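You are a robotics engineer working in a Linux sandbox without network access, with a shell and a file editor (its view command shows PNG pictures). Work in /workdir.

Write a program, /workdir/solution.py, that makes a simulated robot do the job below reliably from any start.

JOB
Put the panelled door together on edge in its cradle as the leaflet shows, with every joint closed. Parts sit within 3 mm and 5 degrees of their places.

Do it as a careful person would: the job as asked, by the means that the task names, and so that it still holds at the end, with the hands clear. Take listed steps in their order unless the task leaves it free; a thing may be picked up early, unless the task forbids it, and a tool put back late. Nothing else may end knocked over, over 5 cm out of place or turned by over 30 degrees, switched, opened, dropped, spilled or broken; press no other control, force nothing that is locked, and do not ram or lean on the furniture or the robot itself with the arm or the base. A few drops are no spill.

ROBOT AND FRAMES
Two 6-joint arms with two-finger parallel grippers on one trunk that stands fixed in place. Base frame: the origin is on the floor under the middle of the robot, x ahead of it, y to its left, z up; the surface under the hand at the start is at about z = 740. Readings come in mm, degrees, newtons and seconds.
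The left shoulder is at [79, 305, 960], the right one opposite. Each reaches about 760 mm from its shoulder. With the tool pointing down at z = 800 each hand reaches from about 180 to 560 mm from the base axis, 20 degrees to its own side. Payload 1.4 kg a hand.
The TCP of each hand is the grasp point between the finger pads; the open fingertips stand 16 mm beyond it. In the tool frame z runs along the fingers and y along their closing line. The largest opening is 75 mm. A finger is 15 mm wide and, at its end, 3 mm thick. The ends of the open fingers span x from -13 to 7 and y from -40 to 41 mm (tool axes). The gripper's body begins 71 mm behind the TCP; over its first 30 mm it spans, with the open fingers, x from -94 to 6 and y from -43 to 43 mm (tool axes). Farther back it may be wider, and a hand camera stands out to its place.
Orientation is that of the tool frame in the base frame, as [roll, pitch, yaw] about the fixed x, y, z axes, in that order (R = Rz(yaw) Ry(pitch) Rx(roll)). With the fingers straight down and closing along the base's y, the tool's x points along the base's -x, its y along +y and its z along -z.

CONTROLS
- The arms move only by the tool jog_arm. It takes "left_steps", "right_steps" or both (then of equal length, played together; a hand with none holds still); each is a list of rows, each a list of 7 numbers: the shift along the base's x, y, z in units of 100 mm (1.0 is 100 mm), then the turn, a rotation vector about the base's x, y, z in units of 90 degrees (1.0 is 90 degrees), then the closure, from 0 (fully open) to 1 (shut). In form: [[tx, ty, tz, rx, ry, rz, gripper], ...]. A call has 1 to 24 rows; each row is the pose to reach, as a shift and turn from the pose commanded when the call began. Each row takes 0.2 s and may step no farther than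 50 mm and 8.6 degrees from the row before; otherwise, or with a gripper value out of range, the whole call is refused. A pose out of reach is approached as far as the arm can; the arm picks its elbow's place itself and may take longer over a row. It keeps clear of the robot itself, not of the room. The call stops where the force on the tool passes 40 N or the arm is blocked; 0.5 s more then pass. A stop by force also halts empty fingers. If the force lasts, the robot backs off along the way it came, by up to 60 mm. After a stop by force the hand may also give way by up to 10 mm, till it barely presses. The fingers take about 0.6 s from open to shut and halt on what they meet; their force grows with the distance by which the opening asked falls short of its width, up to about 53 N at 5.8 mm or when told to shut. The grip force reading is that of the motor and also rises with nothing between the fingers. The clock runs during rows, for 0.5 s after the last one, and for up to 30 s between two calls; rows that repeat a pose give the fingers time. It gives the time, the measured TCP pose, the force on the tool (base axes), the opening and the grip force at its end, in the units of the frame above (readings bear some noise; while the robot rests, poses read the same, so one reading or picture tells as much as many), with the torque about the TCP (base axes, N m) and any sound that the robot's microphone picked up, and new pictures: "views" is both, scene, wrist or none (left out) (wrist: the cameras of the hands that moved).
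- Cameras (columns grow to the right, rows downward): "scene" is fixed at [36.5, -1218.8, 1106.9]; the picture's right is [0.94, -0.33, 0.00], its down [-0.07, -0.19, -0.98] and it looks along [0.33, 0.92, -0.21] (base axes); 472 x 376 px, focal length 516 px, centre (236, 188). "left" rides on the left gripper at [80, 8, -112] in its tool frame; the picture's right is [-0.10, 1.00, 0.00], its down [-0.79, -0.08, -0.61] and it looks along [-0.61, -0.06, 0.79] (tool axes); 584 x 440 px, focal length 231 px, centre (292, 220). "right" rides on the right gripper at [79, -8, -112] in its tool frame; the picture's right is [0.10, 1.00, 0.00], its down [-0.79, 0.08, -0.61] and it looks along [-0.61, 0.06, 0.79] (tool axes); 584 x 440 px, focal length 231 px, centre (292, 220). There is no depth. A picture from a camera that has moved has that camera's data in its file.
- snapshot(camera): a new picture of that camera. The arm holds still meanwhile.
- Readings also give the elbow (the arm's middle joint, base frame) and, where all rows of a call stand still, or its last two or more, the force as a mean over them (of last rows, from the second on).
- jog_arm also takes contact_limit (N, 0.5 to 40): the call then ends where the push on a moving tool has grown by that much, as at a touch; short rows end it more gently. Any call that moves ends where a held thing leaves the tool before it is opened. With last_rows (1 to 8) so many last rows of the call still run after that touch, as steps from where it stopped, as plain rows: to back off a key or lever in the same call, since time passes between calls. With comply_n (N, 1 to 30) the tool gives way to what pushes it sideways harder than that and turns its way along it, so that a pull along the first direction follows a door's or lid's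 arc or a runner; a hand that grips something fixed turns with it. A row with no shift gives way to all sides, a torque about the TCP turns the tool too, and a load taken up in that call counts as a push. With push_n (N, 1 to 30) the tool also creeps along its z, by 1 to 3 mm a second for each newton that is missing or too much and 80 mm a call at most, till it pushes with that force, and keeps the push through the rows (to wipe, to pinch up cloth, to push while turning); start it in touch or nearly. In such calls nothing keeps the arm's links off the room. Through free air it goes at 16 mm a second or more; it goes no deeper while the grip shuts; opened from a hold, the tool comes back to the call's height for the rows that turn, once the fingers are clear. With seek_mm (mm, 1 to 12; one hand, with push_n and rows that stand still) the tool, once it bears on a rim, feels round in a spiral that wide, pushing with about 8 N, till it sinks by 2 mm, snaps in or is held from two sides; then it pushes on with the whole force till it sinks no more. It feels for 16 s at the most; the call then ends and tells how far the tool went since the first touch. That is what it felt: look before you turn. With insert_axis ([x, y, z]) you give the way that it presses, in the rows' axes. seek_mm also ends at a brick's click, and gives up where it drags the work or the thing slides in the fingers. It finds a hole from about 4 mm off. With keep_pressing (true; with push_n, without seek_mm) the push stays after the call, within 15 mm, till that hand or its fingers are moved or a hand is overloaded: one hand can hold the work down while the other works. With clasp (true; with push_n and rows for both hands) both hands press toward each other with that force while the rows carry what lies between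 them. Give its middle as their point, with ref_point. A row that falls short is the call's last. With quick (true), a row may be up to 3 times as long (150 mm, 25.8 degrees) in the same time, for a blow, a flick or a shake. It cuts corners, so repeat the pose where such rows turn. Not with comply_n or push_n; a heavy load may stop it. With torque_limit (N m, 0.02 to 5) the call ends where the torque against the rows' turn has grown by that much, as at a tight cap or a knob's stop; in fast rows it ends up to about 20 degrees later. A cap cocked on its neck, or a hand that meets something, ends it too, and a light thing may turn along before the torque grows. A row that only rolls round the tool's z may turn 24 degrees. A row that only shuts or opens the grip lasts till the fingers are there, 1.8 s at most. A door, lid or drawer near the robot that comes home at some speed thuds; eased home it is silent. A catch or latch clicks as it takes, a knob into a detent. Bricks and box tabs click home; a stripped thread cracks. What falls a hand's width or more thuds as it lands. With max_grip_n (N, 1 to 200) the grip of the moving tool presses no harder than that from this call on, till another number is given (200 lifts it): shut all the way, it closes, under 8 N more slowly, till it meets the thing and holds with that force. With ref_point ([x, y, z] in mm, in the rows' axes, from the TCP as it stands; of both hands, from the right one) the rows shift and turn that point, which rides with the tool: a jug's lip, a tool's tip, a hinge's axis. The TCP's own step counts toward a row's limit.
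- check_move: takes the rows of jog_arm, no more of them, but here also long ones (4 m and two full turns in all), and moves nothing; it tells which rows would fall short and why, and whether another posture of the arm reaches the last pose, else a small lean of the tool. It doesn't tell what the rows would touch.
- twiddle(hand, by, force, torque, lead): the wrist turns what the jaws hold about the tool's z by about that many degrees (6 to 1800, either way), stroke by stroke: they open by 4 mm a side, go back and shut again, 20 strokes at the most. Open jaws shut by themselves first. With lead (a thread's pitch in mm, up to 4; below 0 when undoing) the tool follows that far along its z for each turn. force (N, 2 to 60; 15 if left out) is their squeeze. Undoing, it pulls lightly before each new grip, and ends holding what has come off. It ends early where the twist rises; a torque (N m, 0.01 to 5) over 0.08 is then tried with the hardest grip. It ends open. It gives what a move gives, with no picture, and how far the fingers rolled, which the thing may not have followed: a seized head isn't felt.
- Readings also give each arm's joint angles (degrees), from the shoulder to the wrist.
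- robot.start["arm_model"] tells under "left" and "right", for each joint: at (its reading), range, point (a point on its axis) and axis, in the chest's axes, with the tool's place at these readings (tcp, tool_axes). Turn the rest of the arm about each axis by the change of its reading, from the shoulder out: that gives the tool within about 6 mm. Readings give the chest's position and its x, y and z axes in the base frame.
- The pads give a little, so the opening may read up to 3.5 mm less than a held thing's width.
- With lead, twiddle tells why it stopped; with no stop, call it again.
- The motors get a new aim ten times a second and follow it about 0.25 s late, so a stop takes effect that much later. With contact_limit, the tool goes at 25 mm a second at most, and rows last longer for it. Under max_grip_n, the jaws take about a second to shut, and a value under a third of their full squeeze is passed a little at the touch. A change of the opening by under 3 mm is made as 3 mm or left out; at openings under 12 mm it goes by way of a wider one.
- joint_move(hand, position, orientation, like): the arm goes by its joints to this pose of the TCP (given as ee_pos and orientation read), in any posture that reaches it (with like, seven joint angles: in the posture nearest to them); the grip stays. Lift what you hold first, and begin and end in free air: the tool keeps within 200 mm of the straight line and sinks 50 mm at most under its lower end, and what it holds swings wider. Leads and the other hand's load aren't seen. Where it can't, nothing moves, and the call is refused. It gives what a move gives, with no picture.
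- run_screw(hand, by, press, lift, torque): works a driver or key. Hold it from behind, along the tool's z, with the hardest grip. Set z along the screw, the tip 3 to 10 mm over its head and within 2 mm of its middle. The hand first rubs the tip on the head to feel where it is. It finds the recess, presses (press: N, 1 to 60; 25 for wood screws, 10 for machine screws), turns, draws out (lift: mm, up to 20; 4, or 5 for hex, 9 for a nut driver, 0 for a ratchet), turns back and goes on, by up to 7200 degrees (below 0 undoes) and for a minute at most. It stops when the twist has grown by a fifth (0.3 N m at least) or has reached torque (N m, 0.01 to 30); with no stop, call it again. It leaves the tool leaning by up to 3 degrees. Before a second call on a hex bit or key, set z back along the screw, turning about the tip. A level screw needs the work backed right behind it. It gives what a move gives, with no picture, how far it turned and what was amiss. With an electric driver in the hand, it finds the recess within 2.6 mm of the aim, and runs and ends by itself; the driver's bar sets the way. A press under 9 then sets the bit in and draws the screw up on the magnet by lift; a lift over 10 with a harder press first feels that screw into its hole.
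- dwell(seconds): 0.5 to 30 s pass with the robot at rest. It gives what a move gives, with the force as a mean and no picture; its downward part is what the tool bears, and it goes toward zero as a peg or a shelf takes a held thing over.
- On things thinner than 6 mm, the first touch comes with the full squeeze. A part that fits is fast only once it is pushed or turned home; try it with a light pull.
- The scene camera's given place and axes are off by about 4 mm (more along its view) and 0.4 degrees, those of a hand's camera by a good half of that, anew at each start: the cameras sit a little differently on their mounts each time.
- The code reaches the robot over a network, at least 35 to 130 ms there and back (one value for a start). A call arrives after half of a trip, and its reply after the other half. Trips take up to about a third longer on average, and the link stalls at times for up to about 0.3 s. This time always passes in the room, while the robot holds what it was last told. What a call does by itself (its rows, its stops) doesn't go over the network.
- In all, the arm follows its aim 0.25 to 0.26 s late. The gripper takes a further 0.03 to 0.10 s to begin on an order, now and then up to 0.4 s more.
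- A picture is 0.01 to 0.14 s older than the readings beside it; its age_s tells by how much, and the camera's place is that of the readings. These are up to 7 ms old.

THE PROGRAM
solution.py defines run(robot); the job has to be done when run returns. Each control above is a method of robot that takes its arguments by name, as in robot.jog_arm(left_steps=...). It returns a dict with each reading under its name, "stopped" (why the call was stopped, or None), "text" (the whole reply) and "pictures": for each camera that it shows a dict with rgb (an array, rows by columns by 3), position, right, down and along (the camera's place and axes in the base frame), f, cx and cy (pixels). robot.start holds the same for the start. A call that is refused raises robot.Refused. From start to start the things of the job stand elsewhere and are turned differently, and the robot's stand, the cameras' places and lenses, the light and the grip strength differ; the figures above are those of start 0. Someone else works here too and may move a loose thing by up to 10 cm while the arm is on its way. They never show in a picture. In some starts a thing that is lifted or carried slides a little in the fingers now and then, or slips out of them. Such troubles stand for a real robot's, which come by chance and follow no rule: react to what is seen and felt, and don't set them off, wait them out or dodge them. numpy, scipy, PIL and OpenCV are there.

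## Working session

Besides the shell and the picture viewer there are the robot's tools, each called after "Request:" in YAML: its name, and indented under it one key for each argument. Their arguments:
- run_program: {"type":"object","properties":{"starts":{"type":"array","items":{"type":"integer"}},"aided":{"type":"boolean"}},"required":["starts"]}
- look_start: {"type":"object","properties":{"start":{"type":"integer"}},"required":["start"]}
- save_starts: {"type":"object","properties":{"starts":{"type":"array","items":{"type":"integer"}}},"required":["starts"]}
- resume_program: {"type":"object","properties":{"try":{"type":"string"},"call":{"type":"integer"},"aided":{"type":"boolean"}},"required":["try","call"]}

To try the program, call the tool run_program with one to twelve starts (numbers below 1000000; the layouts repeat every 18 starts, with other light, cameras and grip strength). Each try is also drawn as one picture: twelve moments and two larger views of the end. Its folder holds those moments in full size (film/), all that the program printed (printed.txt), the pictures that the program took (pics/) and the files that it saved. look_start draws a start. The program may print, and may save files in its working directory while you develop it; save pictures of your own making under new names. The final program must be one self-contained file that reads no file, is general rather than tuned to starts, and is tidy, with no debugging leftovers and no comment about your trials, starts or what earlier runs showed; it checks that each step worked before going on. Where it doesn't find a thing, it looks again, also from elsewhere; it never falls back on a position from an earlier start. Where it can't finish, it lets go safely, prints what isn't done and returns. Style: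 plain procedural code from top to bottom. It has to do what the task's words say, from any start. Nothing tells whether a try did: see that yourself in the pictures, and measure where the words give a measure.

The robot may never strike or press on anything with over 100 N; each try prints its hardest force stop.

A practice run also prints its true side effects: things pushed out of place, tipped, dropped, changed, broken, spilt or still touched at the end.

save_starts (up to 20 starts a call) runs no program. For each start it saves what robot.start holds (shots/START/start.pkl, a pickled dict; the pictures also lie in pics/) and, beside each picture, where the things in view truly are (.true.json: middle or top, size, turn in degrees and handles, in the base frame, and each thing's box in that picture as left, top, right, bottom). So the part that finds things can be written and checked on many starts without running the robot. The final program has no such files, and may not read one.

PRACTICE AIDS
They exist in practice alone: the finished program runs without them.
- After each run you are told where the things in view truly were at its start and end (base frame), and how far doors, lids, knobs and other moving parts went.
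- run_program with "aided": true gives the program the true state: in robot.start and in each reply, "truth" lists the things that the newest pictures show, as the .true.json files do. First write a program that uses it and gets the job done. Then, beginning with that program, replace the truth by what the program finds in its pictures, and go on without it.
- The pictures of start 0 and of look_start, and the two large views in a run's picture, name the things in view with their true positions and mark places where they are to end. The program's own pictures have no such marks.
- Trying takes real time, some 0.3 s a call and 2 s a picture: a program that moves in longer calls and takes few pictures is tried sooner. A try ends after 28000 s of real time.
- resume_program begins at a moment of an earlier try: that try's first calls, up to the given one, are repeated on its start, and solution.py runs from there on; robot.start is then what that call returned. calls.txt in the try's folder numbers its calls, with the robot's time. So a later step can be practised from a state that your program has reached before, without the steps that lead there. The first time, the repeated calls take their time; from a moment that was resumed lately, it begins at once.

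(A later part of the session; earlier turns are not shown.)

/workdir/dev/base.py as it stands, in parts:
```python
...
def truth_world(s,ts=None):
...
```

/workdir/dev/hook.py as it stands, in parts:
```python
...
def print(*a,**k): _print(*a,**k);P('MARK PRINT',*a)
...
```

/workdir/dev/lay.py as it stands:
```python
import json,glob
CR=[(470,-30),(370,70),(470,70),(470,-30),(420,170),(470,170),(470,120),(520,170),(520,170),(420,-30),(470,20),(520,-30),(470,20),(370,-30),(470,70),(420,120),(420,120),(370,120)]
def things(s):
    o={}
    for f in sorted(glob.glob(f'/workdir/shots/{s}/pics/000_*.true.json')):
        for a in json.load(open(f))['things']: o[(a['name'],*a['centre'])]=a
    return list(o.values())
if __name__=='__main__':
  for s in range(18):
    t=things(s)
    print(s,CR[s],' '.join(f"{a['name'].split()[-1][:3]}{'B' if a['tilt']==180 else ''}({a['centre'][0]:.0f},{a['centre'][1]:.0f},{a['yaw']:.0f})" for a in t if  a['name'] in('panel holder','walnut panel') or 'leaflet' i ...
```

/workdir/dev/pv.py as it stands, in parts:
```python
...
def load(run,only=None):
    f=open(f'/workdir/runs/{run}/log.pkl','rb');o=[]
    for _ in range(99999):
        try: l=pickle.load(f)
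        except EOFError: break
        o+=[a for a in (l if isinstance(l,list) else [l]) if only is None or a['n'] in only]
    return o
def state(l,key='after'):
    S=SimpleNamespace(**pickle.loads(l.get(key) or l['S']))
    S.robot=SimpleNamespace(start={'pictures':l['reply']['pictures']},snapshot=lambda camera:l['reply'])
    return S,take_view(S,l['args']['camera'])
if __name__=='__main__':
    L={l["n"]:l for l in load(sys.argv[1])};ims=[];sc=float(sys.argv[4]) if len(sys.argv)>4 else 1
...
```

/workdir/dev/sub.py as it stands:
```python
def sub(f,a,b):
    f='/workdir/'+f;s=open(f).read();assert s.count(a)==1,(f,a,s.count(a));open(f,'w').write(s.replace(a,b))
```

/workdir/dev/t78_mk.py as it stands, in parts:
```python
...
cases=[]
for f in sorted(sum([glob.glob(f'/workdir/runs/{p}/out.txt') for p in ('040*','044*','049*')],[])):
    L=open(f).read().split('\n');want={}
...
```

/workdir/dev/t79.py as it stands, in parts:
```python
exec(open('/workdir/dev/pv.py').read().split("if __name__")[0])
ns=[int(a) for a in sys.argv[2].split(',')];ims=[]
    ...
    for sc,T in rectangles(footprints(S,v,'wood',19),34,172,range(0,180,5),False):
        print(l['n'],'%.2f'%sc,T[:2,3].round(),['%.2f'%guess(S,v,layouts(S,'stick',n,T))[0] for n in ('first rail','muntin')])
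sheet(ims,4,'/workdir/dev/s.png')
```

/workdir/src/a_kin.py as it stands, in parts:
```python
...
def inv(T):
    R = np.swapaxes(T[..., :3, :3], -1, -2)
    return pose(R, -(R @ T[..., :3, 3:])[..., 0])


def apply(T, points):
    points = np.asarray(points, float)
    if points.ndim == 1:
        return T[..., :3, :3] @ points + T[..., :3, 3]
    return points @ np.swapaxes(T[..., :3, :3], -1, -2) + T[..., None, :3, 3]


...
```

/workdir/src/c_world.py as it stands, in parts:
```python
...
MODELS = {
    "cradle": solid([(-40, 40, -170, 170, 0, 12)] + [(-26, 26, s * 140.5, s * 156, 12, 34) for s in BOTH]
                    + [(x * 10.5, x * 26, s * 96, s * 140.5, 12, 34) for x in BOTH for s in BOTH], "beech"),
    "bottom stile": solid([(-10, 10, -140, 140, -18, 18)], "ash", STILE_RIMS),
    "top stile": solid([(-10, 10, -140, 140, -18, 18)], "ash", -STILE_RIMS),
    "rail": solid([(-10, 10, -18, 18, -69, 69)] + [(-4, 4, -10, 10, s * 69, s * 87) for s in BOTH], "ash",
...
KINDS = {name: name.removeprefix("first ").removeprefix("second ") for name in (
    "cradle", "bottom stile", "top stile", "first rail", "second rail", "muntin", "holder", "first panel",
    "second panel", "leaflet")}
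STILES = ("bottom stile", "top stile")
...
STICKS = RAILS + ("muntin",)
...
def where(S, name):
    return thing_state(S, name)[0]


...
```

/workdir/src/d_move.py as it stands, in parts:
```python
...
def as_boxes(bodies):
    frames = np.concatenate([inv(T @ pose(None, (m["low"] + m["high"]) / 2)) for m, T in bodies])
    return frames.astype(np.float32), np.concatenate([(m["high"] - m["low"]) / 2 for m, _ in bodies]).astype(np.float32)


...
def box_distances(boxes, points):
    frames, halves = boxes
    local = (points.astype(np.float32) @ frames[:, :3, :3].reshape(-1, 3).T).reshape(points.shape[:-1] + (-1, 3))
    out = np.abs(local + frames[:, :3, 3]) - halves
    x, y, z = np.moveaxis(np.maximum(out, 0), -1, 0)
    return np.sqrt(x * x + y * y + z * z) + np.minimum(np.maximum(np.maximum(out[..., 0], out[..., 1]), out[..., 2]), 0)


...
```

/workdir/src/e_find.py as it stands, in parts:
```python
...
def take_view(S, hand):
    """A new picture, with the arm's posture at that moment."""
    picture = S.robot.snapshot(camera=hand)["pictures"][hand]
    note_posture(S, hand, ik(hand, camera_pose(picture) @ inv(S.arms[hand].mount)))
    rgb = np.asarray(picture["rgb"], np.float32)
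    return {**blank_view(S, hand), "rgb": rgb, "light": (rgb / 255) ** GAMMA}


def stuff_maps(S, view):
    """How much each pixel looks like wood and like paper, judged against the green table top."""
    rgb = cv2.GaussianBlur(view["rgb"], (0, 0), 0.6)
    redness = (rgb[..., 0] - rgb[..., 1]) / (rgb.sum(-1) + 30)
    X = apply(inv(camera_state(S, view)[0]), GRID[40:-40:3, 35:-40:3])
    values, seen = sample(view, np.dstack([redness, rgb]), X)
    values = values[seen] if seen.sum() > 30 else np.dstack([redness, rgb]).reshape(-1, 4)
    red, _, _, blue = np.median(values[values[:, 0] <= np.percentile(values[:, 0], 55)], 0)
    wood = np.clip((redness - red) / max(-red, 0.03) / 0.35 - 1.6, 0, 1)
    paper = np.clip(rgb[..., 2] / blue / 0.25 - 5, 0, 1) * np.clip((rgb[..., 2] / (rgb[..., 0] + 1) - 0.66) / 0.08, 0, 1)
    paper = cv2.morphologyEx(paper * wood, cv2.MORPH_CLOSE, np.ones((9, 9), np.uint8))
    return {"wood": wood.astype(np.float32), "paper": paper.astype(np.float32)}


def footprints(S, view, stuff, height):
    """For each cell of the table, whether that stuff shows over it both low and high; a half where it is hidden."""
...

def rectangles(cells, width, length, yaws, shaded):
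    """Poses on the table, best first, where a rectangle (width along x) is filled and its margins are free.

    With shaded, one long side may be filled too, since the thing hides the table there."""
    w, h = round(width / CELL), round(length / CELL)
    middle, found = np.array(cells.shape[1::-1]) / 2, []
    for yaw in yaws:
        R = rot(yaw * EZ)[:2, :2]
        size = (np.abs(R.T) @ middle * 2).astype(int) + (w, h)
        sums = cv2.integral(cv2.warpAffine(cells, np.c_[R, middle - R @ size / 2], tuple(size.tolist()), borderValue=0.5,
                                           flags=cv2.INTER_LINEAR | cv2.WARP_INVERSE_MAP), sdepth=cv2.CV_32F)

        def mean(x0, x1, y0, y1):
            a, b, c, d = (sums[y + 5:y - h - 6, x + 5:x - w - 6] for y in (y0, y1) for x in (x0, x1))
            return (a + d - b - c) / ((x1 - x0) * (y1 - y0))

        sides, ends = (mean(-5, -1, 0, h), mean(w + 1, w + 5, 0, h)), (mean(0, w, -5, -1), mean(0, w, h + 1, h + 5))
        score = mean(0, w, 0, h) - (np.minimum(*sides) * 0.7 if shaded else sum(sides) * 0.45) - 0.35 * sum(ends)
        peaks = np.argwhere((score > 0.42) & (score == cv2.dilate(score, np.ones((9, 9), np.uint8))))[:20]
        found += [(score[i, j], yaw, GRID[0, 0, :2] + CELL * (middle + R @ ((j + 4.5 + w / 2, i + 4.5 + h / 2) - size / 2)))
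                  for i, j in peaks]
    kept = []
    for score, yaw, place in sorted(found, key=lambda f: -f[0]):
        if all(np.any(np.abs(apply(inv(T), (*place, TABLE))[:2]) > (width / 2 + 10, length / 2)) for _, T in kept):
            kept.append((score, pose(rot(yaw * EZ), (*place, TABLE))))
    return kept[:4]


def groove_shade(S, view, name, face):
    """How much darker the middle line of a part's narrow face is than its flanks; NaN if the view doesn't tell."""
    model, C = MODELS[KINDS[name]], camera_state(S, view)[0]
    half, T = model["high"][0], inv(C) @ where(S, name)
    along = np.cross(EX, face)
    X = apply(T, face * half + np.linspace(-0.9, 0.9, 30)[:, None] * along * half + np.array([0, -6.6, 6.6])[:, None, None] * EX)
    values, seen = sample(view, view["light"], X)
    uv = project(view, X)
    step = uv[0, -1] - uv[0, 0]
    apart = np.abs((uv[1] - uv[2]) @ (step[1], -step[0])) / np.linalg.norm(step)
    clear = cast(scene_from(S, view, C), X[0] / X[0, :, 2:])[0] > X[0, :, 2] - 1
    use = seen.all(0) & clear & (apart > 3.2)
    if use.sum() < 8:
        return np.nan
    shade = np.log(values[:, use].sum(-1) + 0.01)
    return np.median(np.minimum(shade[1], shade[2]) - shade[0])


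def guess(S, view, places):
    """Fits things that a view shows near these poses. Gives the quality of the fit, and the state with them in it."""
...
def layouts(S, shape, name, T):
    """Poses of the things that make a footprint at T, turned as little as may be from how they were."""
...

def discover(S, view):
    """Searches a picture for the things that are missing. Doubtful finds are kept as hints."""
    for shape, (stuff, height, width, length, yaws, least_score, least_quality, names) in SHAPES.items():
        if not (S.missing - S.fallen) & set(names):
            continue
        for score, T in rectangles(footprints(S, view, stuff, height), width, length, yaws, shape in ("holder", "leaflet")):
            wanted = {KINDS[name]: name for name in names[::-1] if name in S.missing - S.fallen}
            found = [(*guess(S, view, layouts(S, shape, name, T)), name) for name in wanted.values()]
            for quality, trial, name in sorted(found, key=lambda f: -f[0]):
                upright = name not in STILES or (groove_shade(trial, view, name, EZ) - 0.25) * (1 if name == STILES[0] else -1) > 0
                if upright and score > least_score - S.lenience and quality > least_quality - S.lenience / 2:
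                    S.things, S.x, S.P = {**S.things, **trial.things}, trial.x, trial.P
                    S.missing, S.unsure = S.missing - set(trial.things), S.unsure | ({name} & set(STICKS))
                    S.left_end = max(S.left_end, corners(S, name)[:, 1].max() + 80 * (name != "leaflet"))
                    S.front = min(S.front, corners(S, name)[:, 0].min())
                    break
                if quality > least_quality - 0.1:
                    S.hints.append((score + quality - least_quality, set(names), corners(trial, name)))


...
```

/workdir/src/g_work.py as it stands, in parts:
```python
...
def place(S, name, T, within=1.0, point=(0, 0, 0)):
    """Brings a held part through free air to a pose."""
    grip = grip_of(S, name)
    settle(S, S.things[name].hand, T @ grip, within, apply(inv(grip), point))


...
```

View /workdir/dev/s.png

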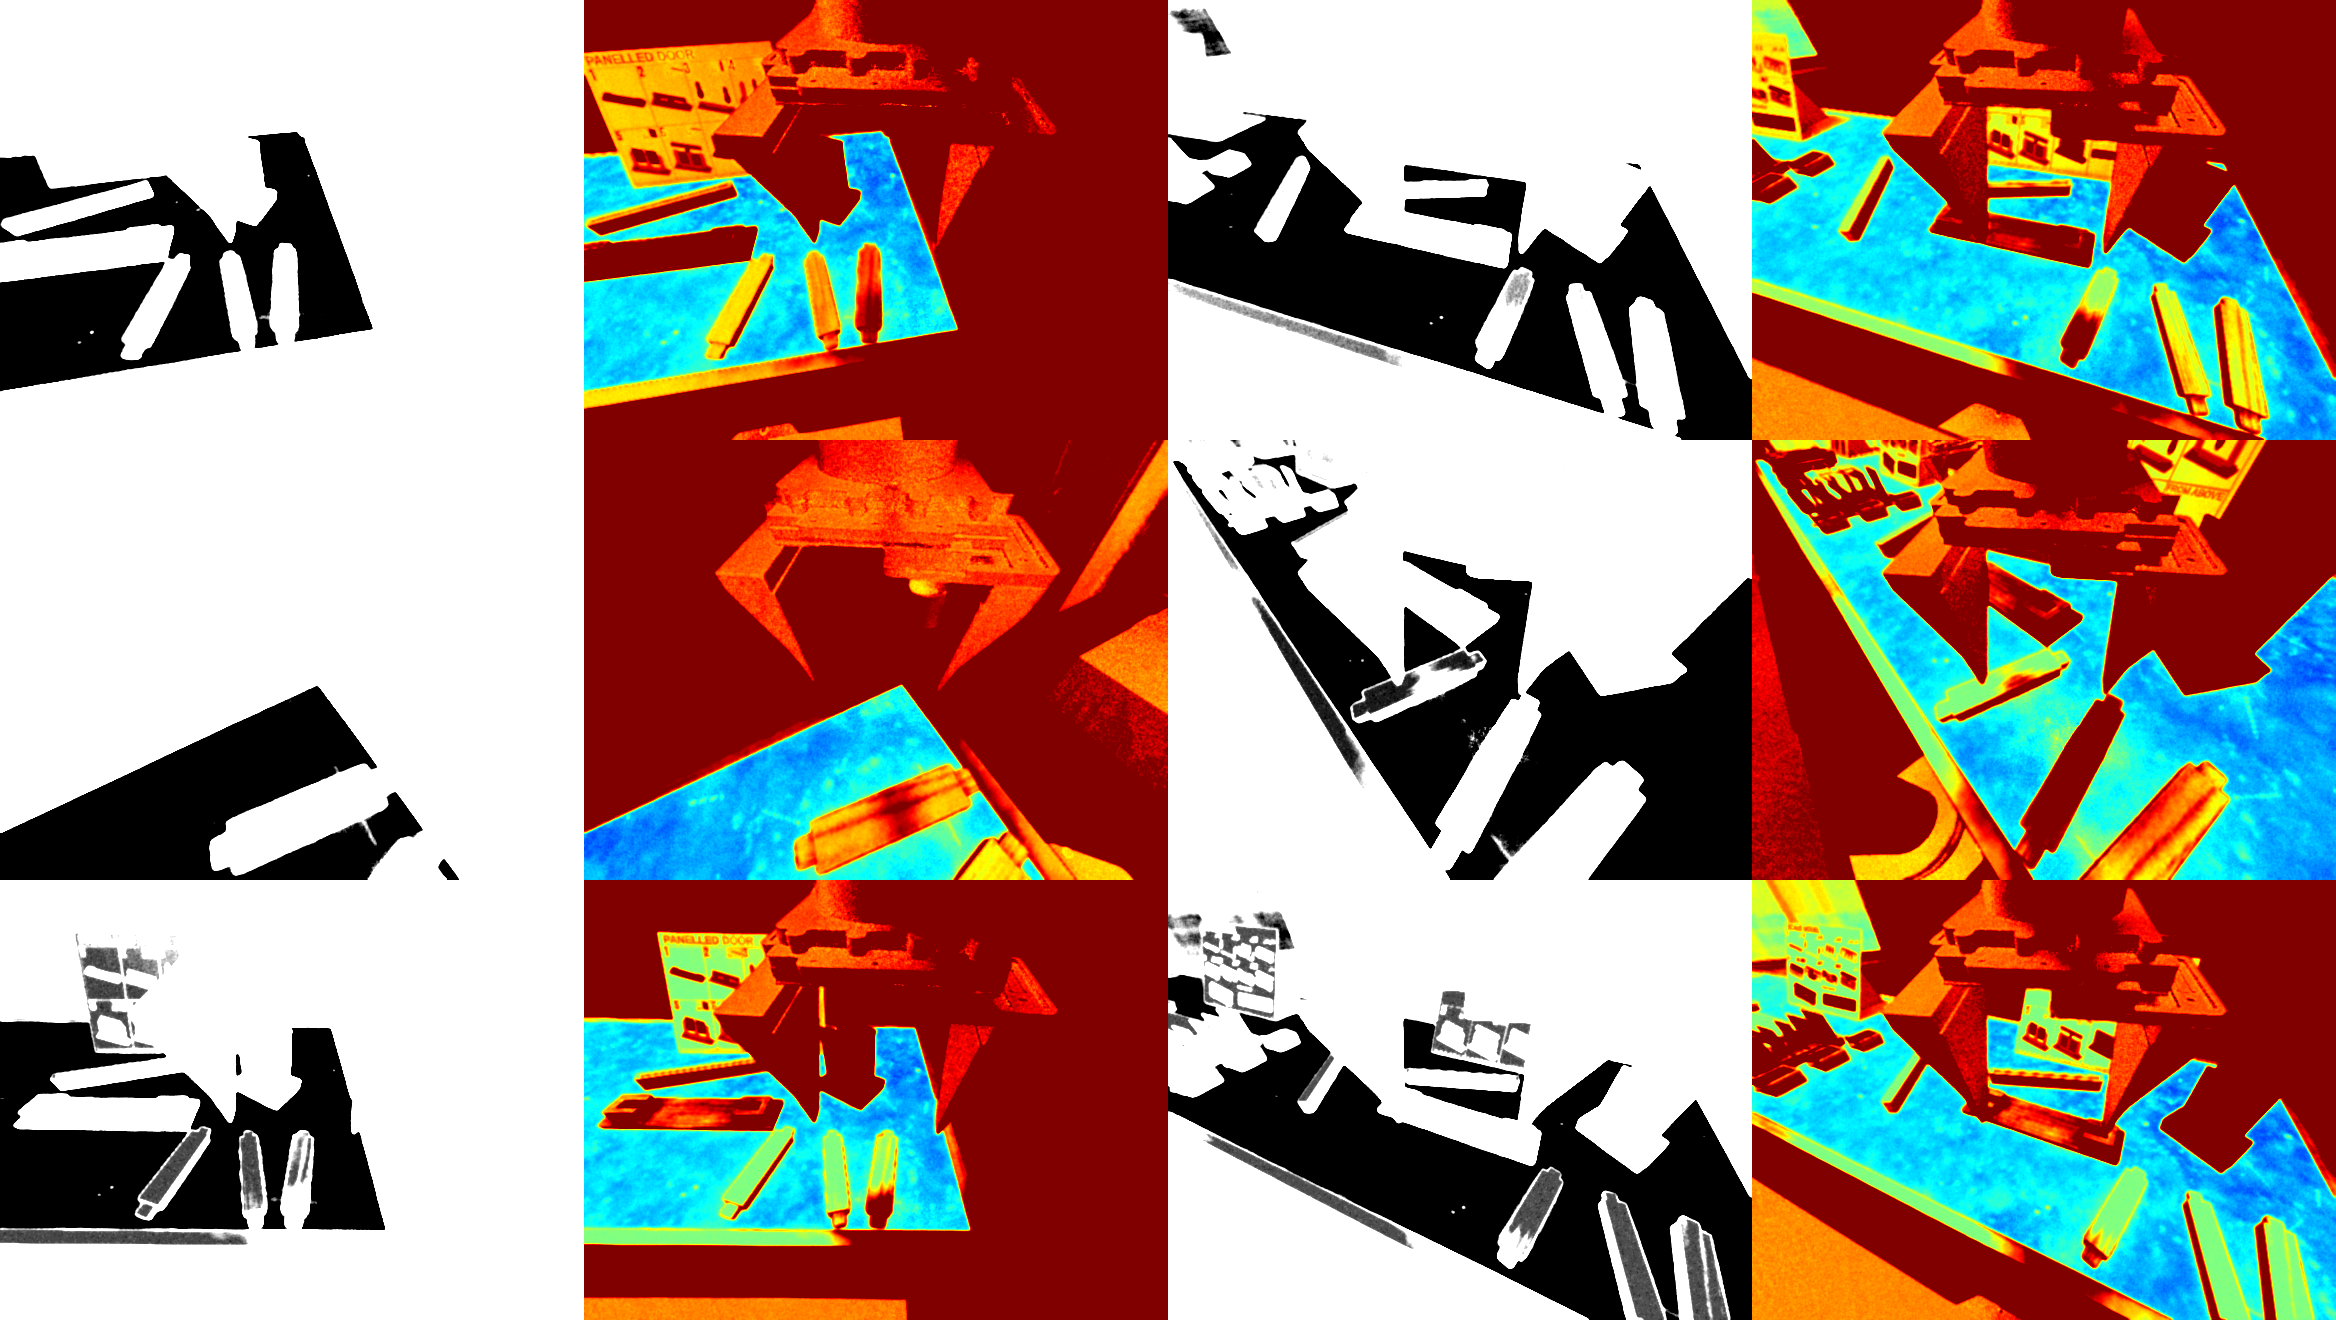

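```bash
cd /workdir && python3 - <<'EOF'
exec(open('dev/sub.py').read())
sub('src/e_find.py','''    wood = np.clip((redness - red) / max(-red, 0.03) / 0.35 - 1.6, 0, 1)
''','''    glare = np.clip((rgb[..., :2].min(-1) - 240) / 8, 0, 1)
    wood = np.clip((redness - red) / max(-red, 0.03) / 0.35 - 1.6, glare, 1)
''')
EOF
cat > dev/t80.py <<'EOF'
exec(open('/workdir/dev/pv.py').read().split("if __name__")[0])
import inspect as I,re
src=open('/workdir/src/e_find.py').read();a=src.index('def rectangles');b=src.index('def groove_shade')
r=src[a:b].replace("sum(sides) * 0.45) - 0.35 * sum(ends)","sum(sides) * 0.45) - 0.45 * np.minimum(*ends)-0.2*np.maximum(*ends);F=(mean(0,w,0,h),np.minimum(*sides),np.maximum(*sides),np.minimum(*ends),np.maximum(*ends))")
r=r.replace("(score[i, j], yaw,","((score[i, j],*[f[i,j] for f in F]), yaw,").replace("-f[0])","-f[0][0])").replace("kept[:4]","kept[:6]")
exec(r)
out=[]
runs=sorted(sum([glob.glob(f'/workdir/runs/{p}') for p in ('040*','044*','049*')],[]))[int(sys.argv[1])::2]
for f in runs:
    run=f.split('/')[-1];s=int(run.split('start')[1]);W=truth_world(s)
    n1=int(re.search(r'\[(\d+)\] MARK sorted',open(f+'/out.txt').read())[1])
    fo=open(f+'/log.pkl','rb')
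    for k in range(min(n1,80)):
        l=pickle.load(fo)
        if l['name']!='snapshot': continue
        S,v=state(l);S.missing=S.missing|set(STICKS);S.fallen=set()
        for sc,T in rectangles(footprints(S,v,'wood',19),34,172,range(0,180,5),False):
            g=[guess(S,v,layouts(S,'stick',n,T)) for n in ('first rail','muntin')];k=int(g[1][0]>g[0][0]);p=where(g[k][1],('first rail','muntin')[k])[:3,3]
            d=min((np.linalg.norm((p-W[n][:3,3])[:2]),n) for n in STICKS)
            out.append((s,l['n'],*sc,g[k][0],d[0],STICKS.index(d[1]),*p[:2]))
    print(run,len(out),flush=True)
np.save(f'/workdir/dev/cand{sys.argv[1]}.npy',np.array(out))
EOF
(timeout 560 python3 dev/t80.py 0 > dev/o0.txt 2>&1 &) ; timeout 560 python3 dev/t80.py 1 > dev/o1.txt 2>&1; sleep 5; tail -n 2 dev/o0.txt dev/o1.txt
```

```text
==> dev/o0.txt <==
049_start150 535
049_start152 573

==> dev/o1.txt <==
049_start153 536
049_start155 565
```

```bash
cd /workdir && cat > dev/t81.py <<'EOF'
import numpy as np
np.set_printoptions(precision=2,suppress=True,linewidth=200,threshold=99999)
A=np.vstack([np.load(f'dev/cand{k}.npy') for k in (0,1)])
s,n,sc,fill,s0,s1,e0,e1,q,d=A[:,:10].T
true=d<14;false=d>30
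old=fill-.45*(s0+s1)-.35*(e0+e1)
print(len(A),true.sum(),false.sum())
def ev(name,acc):
    got=set(zip(s[acc&true],A[acc&true,10]));early=acc&true&(n<20)
    print(name,'TP',(acc&true).sum(),'FP',(acc&false).sum(),'mid',(acc&~true&~false).sum(),'sticks',len(got),'early',len(set(zip(s[early],A[early,10]))))
for l in (0,.05,.1): ev('old %.2f'%l,(old>.65-l)&(q>.33-l/2))
print(A[false&(q>.25)&(old>.42)][:,[0,1,3,4,5,6,7,8,9,11,12]])
for a,b,c in ((.45,.45,.2),(.7,.45,.2),(.7,.5,.15),(.9,.6,.1),(.6,.35,.35)):
    new=fill-a*(s0+s1)-b*e0-c*e1
    for t in (.55,.6,.65): ev(f'{a},{b},{c}>{t}',(new>t)&(q>.33))
import matplotlib;matplotlib.use('Agg');import matplotlib.pyplot as p
f,ax=p.subplots(1,2,figsize=(14,6))
for a,x in zip(ax,(old,fill-.7*(s0+s1)-.5*e0-.15*e1)):
    a.plot(x[true],q[true],'g.',x[false],q[false],'rx',x[~true&~false],q[~true&~false],'b+');a.grid()
p.savefig('dev/s.png')
EOF
python3 dev/t81.py
```

```text
1170 430 547
old 0.00 TP 264 FP 16 mid 121 sticks 88 early 88
old 0.05 TP 300 FP 19 mid 142 sticks 93 early 92
old 0.10 TP 337 FP 33 mid 155 sticks 96 early 95
[[ 120.      4.      1.      0.01    0.18    0.      0.99    0.34  360.24  379.52  207.39]
 [ 120.      4.      0.93    0.13    0.56    0.      0.5     0.27  893.03  401.05  740.14]
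 [ 120.      4.      0.86    0.05    0.5     0.02    0.5     0.61  670.76  769.97  366.31]
 [ 120.     17.      0.85    0.01    0.06    0.01    0.76    0.51  594.79  561.69  402.13]
 [ 120.     17.      0.93    0.03    0.95   -0.      0.09    0.31  412.14  740.14  -40.83]
 [ 120.     24.      0.83    0.14    0.17    0.      0.5     0.61   54.88  317.23 -102.55]
 [ 120.     26.      0.96    0.12    0.2     0.01    1.      0.41   74.35  299.26  -90.87]
 [ 120.     30.      0.95    0.15    0.23    0.      1.      0.53   74.36  299.19  -90.92]
 [ 120.     32.      0.95    0.08    0.18    0.      1.      0.5    74.19  299.08  -91.2 ]
 [ 120.     34.      0.95    0.06    0.21    0.      1.      0.51   74.03  299.11  -91.38]
 [ 120.     36.      0.95    0.04    0.18    0.      0.56    0.49   74.24  298.86  -91.3 ]
 [ 122.      6.      0.85    0.02    0.89    0.      0.      0.33  290.12  641.9  -178.68]
 [ 122.     17.      0.78    0.04    0.2     0.      0.5     0.44  611.65  475.51  414.99]
 [ 124.      6.      0.85    0.02    0.88    0.      0.02    0.29  156.12  513.9  -148.87]
 [ 124.      8.      0.83    0.03    0.85    0.      0.      0.27  168.67  515.63 -135.4 ]
 [ 126.     13.      0.78    0.      0.02    0.01    0.75    0.65  385.71  583.63   91.59]
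 [ 126.     15.      0.83    0.      0.02    0.      0.84    0.67  387.61  582.95   94.52]
 [ 126.     17.      0.72    0.      0.      0.      0.72    0.56  383.27  583.73   88.42]
 [ 128.     25.      0.81    0.17    0.18    0.01    0.48    0.69   33.93  398.47 -111.17]
 [ 130.     15.      0.98    0.09    0.98    0.01    0.05    0.31  386.72  641.82  140.82]
 [ 130.     17.      0.95    0.01    0.97    0.      0.      0.36  387.7   644.94  138.91]
 [ 130.     25.      0.94    0.01    0.17    0.      0.      0.75   85.34  410.93 -279.65]
 [ 132.      6.      0.99    0.06    0.17    0.      0.99    0.36  438.92  578.52  280.5 ]
 [ 132.      8.      0.64    0.      0.01    0.01    0.55    0.58  442.26  587.86  278.23]
 [ 134.     13.      0.94    0.07    0.94   -0.      0.      0.28  244.73  722.04   62.15]
 [ 134.     15.      0.92    0.03    0.92    0.      0.      0.34  238.72  717.94   56.87]
 [ 134.     17.      0.91    0.01    0.92   -0.      0.02    0.28  235.5   714.76   56.05]
 [ 134.     19.      0.94    0.02    0.96    0.      0.01    0.26  236.81  718.07   52.12]
 [ 136.      4.      0.97    0.05    0.79    0.      0.36    0.35  623.78  705.57  364.63]
 [ 136.      4.      0.92    0.15    0.56    0.      0.5     0.27  933.55  390.38  739.87]
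 [ 136.     15.      0.93    0.02    0.1    -0.      0.      0.57   32.84  470.86 -387.11]
 [ 136.     19.      0.92    0.08    0.09    0.      0.      0.55   35.21  472.51 -385.35]
 [ 136.     19.      0.6     0.      0.02    0.      0.45    0.58  570.56  349.51  372.41]
 [ 136.     22.      0.53    0.      0.      0.      0.      0.41  461.15  307.22  252.59]
 [ 136.     27.      0.89    0.03    0.12    0.      0.      0.74   34.15  472.03 -386.49]
 [ 138.      4.      0.99    0.03    0.17    0.      1.      0.29  357.03  377.99  204.32]
 [ 138.     17.      0.88    0.01    0.09    0.      0.76    0.46  594.9   566.52  400.31]
 [ 138.     17.      0.56    0.      0.      0.      0.37    0.61  441.27  485.75  266.54]
 [ 138.     19.      0.74    0.      0.      0.      0.71    0.48  532.33  429.69  374.22]
 [ 140.      6.      0.87    0.02    0.91    0.      0.      0.31  288.78  640.64 -179.18]
 [ 140.     17.      0.81    0.05    0.27    0.      0.5     0.37  608.79  478.51  411.36]
 [ 140.     19.      0.87    0.      0.08    0.25    0.77    0.45  585.75  350.81  404.61]
 [ 140.     34.      0.97    0.04    1.      0.      0.11    0.37  615.88  679.49  331.54]
 [ 142.      6.      0.87    0.03    0.89    0.      0.03    0.27  154.43  511.8  -149.6 ]
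 [ 142.      8.      0.85    0.01    0.86    0.      0.01    0.25  160.99  512.31 -142.34]
 [ 144.      8.      0.59    0.      0.01    0.01    0.43    0.33  349.81  574.33   52.87]
 [ 144.     13.      0.82    0.      0.04    0.03    0.69    0.58  330.14  619.61  -26.8 ]
 [ 144.     13.      0.83    0.      0.02    0.19    0.83    0.58  384.75  582.57   91.2 ]
 [ 144.     15.      0.84    0.      0.02    0.02    0.78    0.55  385.35  583.24   91.45]
 [ 144.     17.      0.76    0.      0.      0.      0.77    0.49  382.53  582.91   88.13]
 [ 144.     45.      0.71    0.      0.19    0.      0.5     0.48  335.54  624.68  -24.65]
 [ 144.     47.      0.81    0.      0.07    0.      0.73    0.65  333.1   625.71  -30.59]
 [ 144.     66.      0.65    0.      0.      0.      0.6     0.51  369.37  584.25   70.1 ]
 [ 144.     73.      0.94    0.01    0.03    0.02    0.95    0.44  392.71  588.28   96.85]
 [ 146.     25.      0.81    0.06    0.28    0.01    0.42    0.65   31.02  395.45 -111.25]
 [ 148.     15.      0.96    0.03    0.97    0.      0.01    0.31  384.9   640.5   139.57]
 [ 148.     17.      0.93    0.      0.96   -0.      0.      0.34  385.24  640.39  140.18]
 [ 150.      6.      0.99    0.07    0.13    0.01    0.99    0.47  431.05  580.3   269.82]
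 [ 150.      8.      0.62    0.      0.01    0.      0.48    0.68  437.57  591.01  270.29]
 [ 150.     19.      0.96    0.02    0.06    0.27    0.99    0.58  618.97  445.3   523.42]
 [ 152.     15.      0.9     0.02    0.91    0.      0.      0.3   243.3   722.36   58.25]
 [ 152.     17.      0.9     0.      0.94    0.      0.      0.26  237.06  716.15   56.75]
 [ 154.      4.      0.97    0.02    0.81    0.      0.37    0.34  623.3   702.09  365.81]
 [ 154.      4.      0.93    0.21    0.5     0.      0.5     0.3   935.6   388.7   741.86]
 [ 154.      8.      0.87    0.08    0.86    0.      0.01    0.28  130.57  542.79 -251.4 ]
 [ 154.     15.      0.92    0.03    0.03    0.      0.      0.51   32.72  472.02 -389.11]
 [ 154.     15.      0.89    0.05    0.88    0.      0.08    0.26  375.18  742.53    8.42]
 [ 154.     19.      0.91    0.02    0.07   -0.      0.      0.49   34.75  472.66 -386.34]
 [ 154.     22.      0.51    0.      0.01   -0.      0.      0.43  461.41  309.86  253.55]
 [ 154.     27.      0.89    0.04    0.15    0.      0.      0.64   35.56  473.53 -386.18]
 [ 121.      4.      0.86   -0.      0.      0.      0.87    0.37  594.25  306.05  347.97]
 [ 121.      6.      0.74    0.      0.      0.01    0.47    0.45  612.48  430.34  345.29]
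 [ 121.     10.      0.85    0.03    0.89    0.      0.01    0.41  140.56  415.4  -323.18]
 [ 123.      4.      0.78    0.04    0.2    -0.      0.5     0.31  506.58  406.21  369.37]
 [ 123.      6.      0.97    0.      0.04    0.34    0.98    0.3   502.96  408.84  365.12]
 [ 123.     10.      0.99    0.11    0.13    0.      1.      0.32  502.19  414.75  363.05]
 [ 123.     19.      0.96    0.03    0.08    0.48    0.92    0.64  652.55  426.05  514.22]
 [ 125.      4.      0.88    0.      0.      0.      0.87    0.25  669.66  278.37  566.43]
 [ 125.      6.      0.8     0.11    0.19    0.      0.5     0.31  740.06  403.83  637.64]
 [ 125.     17.      0.96    0.03    0.98    0.      0.02    0.36  345.61  658.02   44.35]
 [ 125.     19.      0.98    0.05    0.9     0.01    0.27    0.38  347.62  660.86   42.96]
 [ 127.      4.      0.68    0.03    0.14    0.      0.5     0.3   245.36  255.17  106.26]
 [ 127.     19.      0.87    0.01    0.48    0.02    0.06    0.68  318.04  607.55 -189.3 ]
 [ 129.      6.      0.98    0.04    0.99    0.      0.05    0.26  520.36  705.03  184.98]
 [ 129.     15.      0.95    0.      0.99    0.01    0.03    0.38  281.64  707.01 -197.24]
 [ 129.     19.      0.97    0.32    0.32    0.      0.5     0.3   263.72  563.97  -29.68]
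 [ 131.      4.      0.78    0.      0.04    0.01    0.75    0.38  444.69  465.89  383.64]
 [ 131.      8.      0.89    0.15    0.29    0.      0.02    0.55   52.74  454.69 -288.16]
 [ 131.      8.      0.69    0.      0.      0.      0.59    0.54  340.11  609.75  178.34]
 [ 131.      8.      0.81    0.18    0.18   -0.      0.5     0.73   44.57  349.36 -196.05]
 [ 131.     10.      0.9     0.02    0.07    0.      0.      0.72   43.77  350.05 -195.63]
 [ 131.     10.      0.93    0.09    0.12   -0.      0.12    0.55   36.16  329.28  -72.41]
 [ 131.     10.      0.9     0.2     0.3    -0.      0.5     0.54   52.38  455.45 -288.47]
 [ 131.     17.      0.86    0.03    0.08    0.02    0.88    0.46  392.33  618.46  243.7 ]
 [ 131.     19.      0.81    0.      0.      0.02    0.78    0.43  468.78  479.15  405.04]
 [ 133.      4.      0.87    0.      0.      0.01    0.91    0.32  608.5   583.12  535.86]
 [ 133.      4.      0.84    0.18    0.21    0.      0.3     0.4    46.29  497.58  -40.83]
 [ 133.      4.      0.94    0.02    0.96    0.      0.21    0.43  210.36  650.4  -136.91]
 [ 133.      6.      0.88    0.      0.94    0.02    0.02    0.32  165.17  603.73 -148.2 ]
 [ 133.      8.      0.85    0.02    0.88    0.      0.      0.28  166.36  603.21 -137.83]
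 [ 133.     17.      0.92    0.08    0.6     0.      0.5     0.44  539.69  534.39  474.82]
 [ 133.     19.      0.82   -0.      0.07    0.      0.89    0.59  516.61  394.66  454.07]
 [ 133.     27.      0.62    0.05    0.1    -0.     -0.      0.37   32.79  454.9   -91.79]
 [ 135.      4.      0.8    -0.      0.      0.      0.46    0.37  556.2   309.81  332.93]
 [ 135.      6.      0.71   -0.      0.      0.      0.73    0.34  546.97  442.85  311.56]
 [ 135.     17.      0.71    0.      0.01    0.01    0.67    0.72  463.67  500.02  207.17]
 [ 135.     17.      0.73    0.02    0.19    0.      0.5     0.54  580.26  441.4   345.87]
 [ 135.     19.      0.7     0.      0.      0.01    0.64    0.52  576.87  437.03  343.28]
 [ 135.     19.      0.57    0.      0.      0.      0.42    0.54  457.66  376.55  231.97]
 [ 137.      6.      0.95    0.01    0.98    0.      0.      0.28  499.96  665.35  209.21]
 [ 139.      4.      0.82    0.      0.      0.      0.78    0.32  587.77  311.45  341.09]
 [ 139.      6.      0.75   -0.     -0.      0.01    0.5     0.66  610.07  435.51  341.33]
 [ 141.      4.      0.76    0.04    0.21    0.      0.5     0.33  502.03  407.73  364.4 ]
 [ 141.      6.      0.97    0.      0.02    0.23    0.99    0.35  500.53  407.8   362.86]
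 [ 141.      8.      0.87    0.25    0.32    0.01    0.5     0.49  485.67  528.41  304.24]
 [ 141.     10.      1.      0.05    0.17    0.      1.      0.32  505.64  408.04  368.03]
 [ 143.      4.      0.78    0.      0.01    0.      0.69    0.28  666.5   282.52  563.66]
 [ 143.      6.      0.79    0.08    0.16    0.      0.5     0.34  737.17  402.89  634.82]
 [ 143.     17.      0.95    0.01    0.97    0.      0.      0.34  344.48  657.46   42.85]
 [ 143.     19.      0.62    0.      0.01    0.01    0.46    0.42  494.73  404.35  391.04]
 [ 143.     19.      0.95    0.02    0.86    0.      0.26    0.35  343.27  656.41   42.24]
 [ 145.      6.      0.96    0.02    1.      0.      0.2     0.46  503.26  588.55  272.05]
 [ 145.     19.      0.77    0.      0.47    0.      0.09    0.71  315.72  604.75 -191.79]
 [ 147.      6.      0.96    0.04    0.98    0.      0.05    0.29  524.32  707.62  188.03]
 [ 147.     15.      0.96    0.01    0.98    0.      0.08    0.35  289.08  714.56 -196.96]
 [ 147.     19.      0.7    -0.      0.11    0.      0.43    0.38  607.3   519.72  342.93]
 [ 147.     22.      0.8     0.02    0.8     0.      0.      0.37  266.24  690.08 -192.6 ]
 [ 147.     24.      0.83    0.02    0.38   -0.     -0.      0.77   81.09  511.15 -275.62]
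 [ 149.      4.      0.79    0.      0.03   -0.      0.76    0.35  445.94  462.3   385.84]
 [ 149.      8.      0.9     0.23    0.38    0.      0.02    0.51   54.47  452.96 -288.81]
 [ 149.      8.      0.72    0.      0.      0.      0.68    0.65  338.86  612.    173.86]
 [ 149.      8.      0.81    0.17    0.18    0.      0.5     0.74   46.78  347.13 -196.8 ]
 [ 149.     10.      0.91    0.03    0.09   -0.      0.01    0.71   46.94  347.25 -197.2 ]
 [ 149.     10.      0.93    0.11    0.18    0.      0.2     0.5    38.52  327.5   -73.97]
 [ 149.     10.      0.91    0.35    0.35    0.      0.5     0.52   56.27  452.28 -290.75]
 [ 149.     15.      0.87    0.13    0.25    0.04    0.69    0.35  393.41  617.03  246.45]
 [ 149.     17.      0.92    0.05    0.12    0.05    0.99    0.51  391.76  617.78  243.56]
 [ 151.      4.      0.79    0.      0.01    0.01    0.69    0.71  519.8   573.79  447.04]
 [ 151.      4.      0.78    0.      0.01    0.      0.69    0.71  490.23  421.08  430.06]
 [ 151.      4.      0.86    0.19    0.38    0.02    0.42    0.4    45.83  497.63  -42.17]
 [ 151.      4.      0.98    0.01    0.99    0.01    0.22    0.41  215.37  657.59 -132.11]
 [ 151.      6.      0.88    0.03    0.94    0.      0.02    0.33  171.69  609.44 -134.  ]
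 [ 151.      8.      0.85    0.03    0.89    0.      0.      0.26  167.32  605.95 -131.19]
 [ 151.     19.      0.79    0.      0.06    0.02    0.8     0.61  516.49  394.67  453.95]
 [ 151.     23.      0.76    0.15    0.15    0.      0.5     0.57   73.98  381.55  -50.19]
 [ 151.     26.      0.97    0.09    0.1     0.01    0.86    0.83   88.66  366.45  -54.68]
 [ 151.     29.      0.82    0.1     0.11    0.      0.64    0.71   88.23  366.88  -54.58]
 [ 151.     31.      0.96    0.1     0.12    0.18    1.      0.59   88.35  366.77  -54.31]
 [ 151.     33.      0.96    0.08    0.19    0.01    0.74    0.71   88.24  366.88  -54.38]
 [ 151.     35.      0.95    0.06    0.11    0.      0.59    0.62   88.35  366.77  -54.5 ]
 [ 151.     37.      0.97    0.23    0.27    0.02    0.88    0.62   88.65  366.47  -54.43]
 [ 151.     39.      0.77    0.03    0.14    0.      0.7     0.61   52.2   405.35  -42.86]
 [ 151.     41.      0.85    0.11    0.26    0.      0.5     0.8    88.9   366.24  -53.93]
 [ 153.      4.      0.83    0.      0.      0.      0.44    0.35  558.62  319.51  335.57]
 [ 153.      6.      0.73   -0.      0.      0.      0.71    0.33  544.39  443.64  308.75]
 [ 153.     10.      0.83    0.02    0.81    0.      0.08    0.25  142.18  491.05 -312.99]
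 [ 153.     17.      0.76    0.      0.02    0.      0.67    0.71  467.79  505.12  209.56]
 [ 153.     19.      0.76    0.      0.      0.01    0.69    0.58  577.01  438.64  343.1 ]
 [ 155.      4.      1.      0.03    0.31    0.      1.      0.36  338.53  409.21  121.49]
 [ 155.      6.      1.      0.05    0.19    0.      1.      0.33  342.56  424.95  124.92]
 [ 155.      8.      0.86    0.03    0.88   -0.      0.      0.32  153.16  588.96 -373.94]
 [ 155.     19.      0.64    0.      0.      0.02    0.5     0.47  529.75  448.58  310.87]]
0.45,0.45,0.2>0.55 TP 369 FP 79 mid 169 sticks 96 early 96
0.45,0.45,0.2>0.6 TP 343 FP 54 mid 157 sticks 96 early 96
0.45,0.45,0.2>0.65 TP 299 FP 31 mid 133 sticks 93 early 92
0.7,0.45,0.2>0.55 TP 309 FP 60 mid 136 sticks 95 early 94
0.7,0.45,0.2>0.6 TP 268 FP 40 mid 122 sticks 93 early 92
0.7,0.45,0.2>0.65 TP 240 FP 23 mid 106 sticks 92 early 91
0.7,0.5,0.15>0.55 TP 320 FP 66 mid 143 sticks 96 early 96
0.7,0.5,0.15>0.6 TP 277 FP 54 mid 124 sticks 93 early 92
0.7,0.5,0.15>0.65 TP 246 FP 35 mid 111 sticks 92 early 91
0.9,0.6,0.1>0.55 TP 281 FP 67 mid 123 sticks 94 early 93
0.9,0.6,0.1>0.6 TP 249 FP 56 mid 110 sticks 92 early 91
0.9,0.6,0.1>0.65 TP 217 FP 44 mid 95 sticks 91 early 90
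0.6,0.35,0.35>0.55 TP 295 FP 22 mid 135 sticks 93 early 92
0.6,0.35,0.35>0.6 TP 267 FP 16 mid 121 sticks 91 early 90
0.6,0.35,0.35>0.65 TP 231 FP 12 mid 104 sticks 88 early 88Traceback (most recent call last):
  File "/workdir/dev/t81.py", line 16, in <module>
    import matplotlib;matplotlib.use('Agg');import matplotlib.pyplot as p
    ^^^^^^^^^^^^^^^^^
ModuleNotFoundError: No module named 'matplotlib'
```

```bash
cd /workdir && cat > dev/t81.py <<'EOF'
exec(open('/workdir/dev/base.py').read())
A=np.vstack([np.load(f'dev/cand{k}.npy') for k in (0,1)])
s,n,sc,fill,s0,s1,e0,e1,q,d=A[:,:10].T
on=np.zeros(len(A),bool)
for i,a in enumerate(A):
    W=truth_world(int(a[0]))
    for k in STILES:
        p=apply(inv(W[k]),(*a[11:13],758));on[i]|=abs(p[0])<30 and abs(p[1])<200
true=d<30;false=d>100
old=fill-.45*(s0+s1)-.35*(e0+e1)
def ev(name,acc):
    got=set(zip(s[acc&true],A[acc&true,10]));early=acc&true&(n<20)
    print(name,'TP',(acc&true).sum(),'FP',(acc&false&~on).sum(),'FP on stile',(acc&false&on).sum(),'sticks',len(got),'early',len(set(zip(s[early],A[early,10]))))
for l in (0,.05,.1): ev('old %.2f'%l,(old>.65-l)&(q>.33-l/2))
for a,b,c in ((.45,.45,.2),(.55,.5,.15),(.6,.5,.1)):
    new=fill-a*(s0+s1)-b*e0-c*e1
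    for t in (.55,.6,.65): ev(f'{a},{b},{c}>{t}',(new>t)&(q>.33-(.65-t)/2))
k=(old>.55)&(q>.28)&false;print(A[k][:,[0,1,3,4,5,6,7,8,9,11,12]],on[k])
miss=[(int(x),j) for x in sorted(set(s)) for j in range(3) if not np.any((s==x)&(A[:,10]==j)&true&(old>.65)&(q>.33))];print(miss)
EOF
python3 dev/t81.py
```

```text
old 0.00 TP 385 FP 0 FP on stile 1 sticks 106 early 104
old 0.05 TP 442 FP 1 FP on stile 2 sticks 108 early 107
old 0.10 TP 492 FP 1 FP on stile 12 sticks 108 early 107
0.45,0.45,0.2>0.55 TP 541 FP 2 FP on stile 54 sticks 108 early 108
0.45,0.45,0.2>0.6 TP 501 FP 2 FP on stile 34 sticks 108 early 108
0.45,0.45,0.2>0.65 TP 432 FP 0 FP on stile 14 sticks 108 early 107
0.55,0.5,0.15>0.55 TP 520 FP 4 FP on stile 56 sticks 108 early 108
0.55,0.5,0.15>0.6 TP 472 FP 1 FP on stile 41 sticks 108 early 108
0.55,0.5,0.15>0.65 TP 404 FP 0 FP on stile 23 sticks 108 early 107
0.6,0.5,0.1>0.55 TP 508 FP 4 FP on stile 63 sticks 108 early 108
0.6,0.5,0.1>0.6 TP 467 FP 2 FP on stile 45 sticks 108 early 108
0.6,0.5,0.1>0.65 TP 399 FP 1 FP on stile 32 sticks 108 early 107
[[ 120.      4.      1.      0.01    0.18    0.      0.99    0.34  360.24  379.52  207.39]
 [ 138.      4.      0.99    0.03    0.17    0.      1.      0.29  357.03  377.99  204.32]
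 [ 138.     17.      0.88    0.01    0.09    0.      0.76    0.46  594.9   566.52  400.31]
 [ 144.     13.      0.82    0.      0.04    0.03    0.69    0.58  330.14  619.61  -26.8 ]
 [ 144.     73.      0.94    0.01    0.03    0.02    0.95    0.44  392.71  588.28   96.85]
 [ 150.      6.      0.99    0.07    0.13    0.01    0.99    0.47  431.05  580.3   269.82]
 [ 121.      4.      0.86   -0.      0.      0.      0.87    0.37  594.25  306.05  347.97]
 [ 121.      6.      0.74    0.      0.      0.01    0.47    0.45  612.48  430.34  345.29]
 [ 127.     19.      0.87    0.01    0.48    0.02    0.06    0.68  318.04  607.55 -189.3 ]
 [ 135.      4.      0.8    -0.      0.      0.      0.46    0.37  556.2   309.81  332.93]
 [ 139.      6.      0.75   -0.     -0.      0.01    0.5     0.66  610.07  435.51  341.33]
 [ 141.     10.      1.      0.05    0.17    0.      1.      0.32  505.64  408.04  368.03]
 [ 153.      4.      0.83    0.      0.      0.      0.44    0.35  558.62  319.51  335.57]] [ True  True  True  True  True  True  True  True False  True  True  True  True]
[(140, 0), (144, 1)]
```

```bash
cd /workdir && python3 - <<'EOF'
exec(open('dev/sub.py').read())
sub('src/e_find.py','''def discover(S, view):
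''','''def occupied(S, T):
    """Whether one of the things that have been found lies at this place."""
    known = [(MODELS[KINDS[name]], where(S, name)) for name in S.things if name not in S.missing | {"leaflet"}]
    return bool(known) and box_distances(as_boxes(known), T[None, :3, 3]).min() < 9


def discover(S, view):
''')
sub('src/e_find.py','''            for quality, trial, name in sorted(found, key=lambda f: -f[0]):
''','''            for quality, trial, name in sorted(found, key=lambda f: -f[0]):
                if occupied(S, where(trial, name)):
                    continue
''')
EOF
awk '/^\[(21[0-9]|22[0-9]|230|27[0-9]|28[0-9]|36[5-9]|37[0-9]|38[0-9]|39[0-9])\]/' runs/049_start154/out.txt | grep -v ' move ' | cut -c1-210
```

```text
[213] look right cradle:166/0.82 botile:48/0.61 muntin:95/1.01 secail:51/0.51 firnel:1/1.07 
[215] hold muntin right True F=-0 -0 3 w=31.2
[217] look right cradle:160/0.82 botile:60/0.66 muntin:48/1.00 secail:55/0.59 
[217] MARK fetched muntin t=445.6 cpu=51 real=401 checks=136
[220] REFIT muntin 0.00>0.41 [  0.8   0.7 -81.1] [ 0.4 -1.7 -0.3]
[220] look right botile:174/0.73 firail:272/0.61 secail:265/0.63 holder:5/0.97 firnel:6/0.75 muntin:87/0.41 
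[222] REFIT muntin 0.00>0.64 [16.9  0.1  4.8] [  0.  -14.6   0.8]
[222] look left cradle:187/0.71 botile:127/0.66 firail:201/0.47 secail:94/0.66 holder:9/0.12 firnel:3/0.41 muntin:115/0.64 
[222] MARK PRINT Trying again: the muntin doesn't sit in the hand as planned.
[222] TRACE put_in:2251 < run:2350
[226] look left cradle:159/0.76 botile:134/0.66 firail:196/0.47 muntin:98/0.64 secail:93/0.66 holder:14/0.76 firnel:14/0.55 
[230] look right firail:169/0.54 muntin:85/0.64 secail:239/0.58 
[230] plan muntin r c0.4 p-0,65 dir1/59 h0
[230] MARK fetched muntin t=478.5 cpu=59 real=450 checks=144
[270] hold first panel left True F=-11 9 1 w=5.5
[273] look right cradle:80/0.80 topile:48/0.63 botile:6/0.69 firail:2/0.20 muntin:1/0.78 holder:109/0.86 firnel:92/0.41 secnel:68/0.45 
[274] MARK freed True [ 595.89 -229.4   739.67] [-30.59   3.24 110.36]
[275] look left secnel:105/0.70 
[275] MARK fetched first panel t=572.6 cpu=67 real=525 checks=173
[277] look left secail:4/0.64 secnel:15/0.45 
[279] look right cradle:187/0.87 botile:159/0.62 firail:165/0.68 muntin:64/0.69 secail:88/0.70 firnel:94/0.70 secnel:2/0.71 
[280] poke [ 0.   0.   0.  -2.5  0.   0. ] d=-3.5 -0.7 146.3 t=-2.7 0.9 0.1 F=5 3 4 w=5.5
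[281] look left  
[282] look right cradle:184/0.85 botile:155/0.62 muntin:56/0.83 secail:89/0.75 firnel:152/0.70 secnel:3/0.56 LOST first rail
[282]    watch d=-1.4 -0.8 145.9 t=-2.6 0.7 0.7 F=5 3 4 w=5.5 m -3.6,-0.3,143.6 | -3.4,-0.2,148.2 tips 1.6,-0.6 2.7,-0.6 2.7,-1.1
[285] creep to 0,-0: [0,0>-4,1|-0,4] [0,0>-6,0|0,4] [1,0>-1,-0|-0,4]
[367] creep to 18,0: [1,0>-8,-1|-1,4] [0,0>3,1|-1,3] [-0,-0>3,1|-1,3] [0,0>4,-2|-1,5] [0,0>3,-3|-0,5] [1,0>4,-3|-0,5] [1,0>6,-3|-0,5] [1,0>8,-1|-0,4] [1,0>9,0|-1,3] [1,0>10,0|-1,3] [2,0>10,1|-1,3] [2,0>12,0|-0,
[374] creep to 0,0: [-1,-0>29,16|-36,-37] [0,0>13,23|-61,-61] [1,0>17,30|-83,-83] [0,0>11,34|-105,-105] [1,0>12,38|-118,-117] [0,0>14,40|-134,-132] [-0,-0>12,41|-146,-144]
[374] coaxed
[375] look left cradle:5/0.79 holder:29/0.84 firnel:72/0.47 secnel:38/0.46 LOST first rail
[376] look right cradle:178/0.82 botile:155/0.56 muntin:59/0.60 secail:79/0.34 firnel:76/0.46 secnel:2/0.21 LOST first rail
[376]    watch d=13.6 41.4 -1.2 t=-0.8 -0.5 -0.9 F=2 -0 2 w=5.5 m 17.5,41.7,-1.9 | 12.0,42.6,-0.5 tips -3.1,-0.4 0.9,-1.2 1.0,-0.5
[376] MARK PRINT Trying again: the left hand can't reach there.
[376] TRACE postures:826 < poke:2118 < enter:2191 < put_in:2252 < run:2350
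[380] look right cradle:172/0.88 botile:147/0.60 firail:147/0.68 muntin:52/0.64 holder:1/0.50 firnel:76/0.57 secnel:4/0.62 LOST second rail
[384] look left cradle:11/0.64 botile:17/0.54 muntin:179/0.60 secail:127/0.66 holder:28/0.84 firnel:36/0.44 LOST first rail,second panel
[384] plan first panel l c9.6 p41,69 dir-89/80 h36
[384] MARK fetched first panel t=705.0 cpu=74 real=650 checks=271
[386] look left firnel:36/0.55 secnel:2/0.38 
[388] REFIT first panel 0.00>0.76 [ 1.2  7.9 -8.3] [ 5.7 -0.2  0.2]
[388] look right cradle:100/0.83 botile:147/0.73 firail:115/0.30 muntin:147/0.61 secail:108/0.72 holder:6/0.85 secnel:17/0.67 firnel:98/0.76 
[389] poke [ 0.   0.   0.  -2.5  0.   0. ] d=-6.4 -4.7 147.2 t=-4.1 1.3 -0.8 F=4 2 6 w=5.3
[390] look left firnel:35/0.68 
[391] look right cradle:100/0.85 botile:148/0.77 muntin:145/0.55 secail:110/0.73 holder:6/0.59 firnel:106/0.67 secnel:17/0.65 LOST first rail
[391]    watch d=-5.1 -2.6 146.7 t=-3.6 1.6 -0.8 F=4 2 6 w=5.3 m -3.7,-2.6,143.6 | -5.4,-2.4,149.9 tips -0.7,-0.1 -0.4,-0.2 0.1,-0.1
[391] MARK PRINT Trying again: the left hand can't reach there.
[391] TRACE postures:826 < bear:860 < press:2005 < creep:2024 < creep:2464 < coax_panel:2157 < enter:2199 < put_in:2252 < run:2350
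[395] look right cradle:100/0.87 botile:148/0.77 muntin:144/0.66 secail:117/0.73 holder:4/0.77 firnel:106/0.68 secnel:17/0.71 LOST first rail
[399] look left firnel:35/0.67 
[399] plan first panel lr c10.1 p10,66 dir91/75 h60
[399] MARK fetched first panel t=736.4 cpu=78 real=683 checks=279
```

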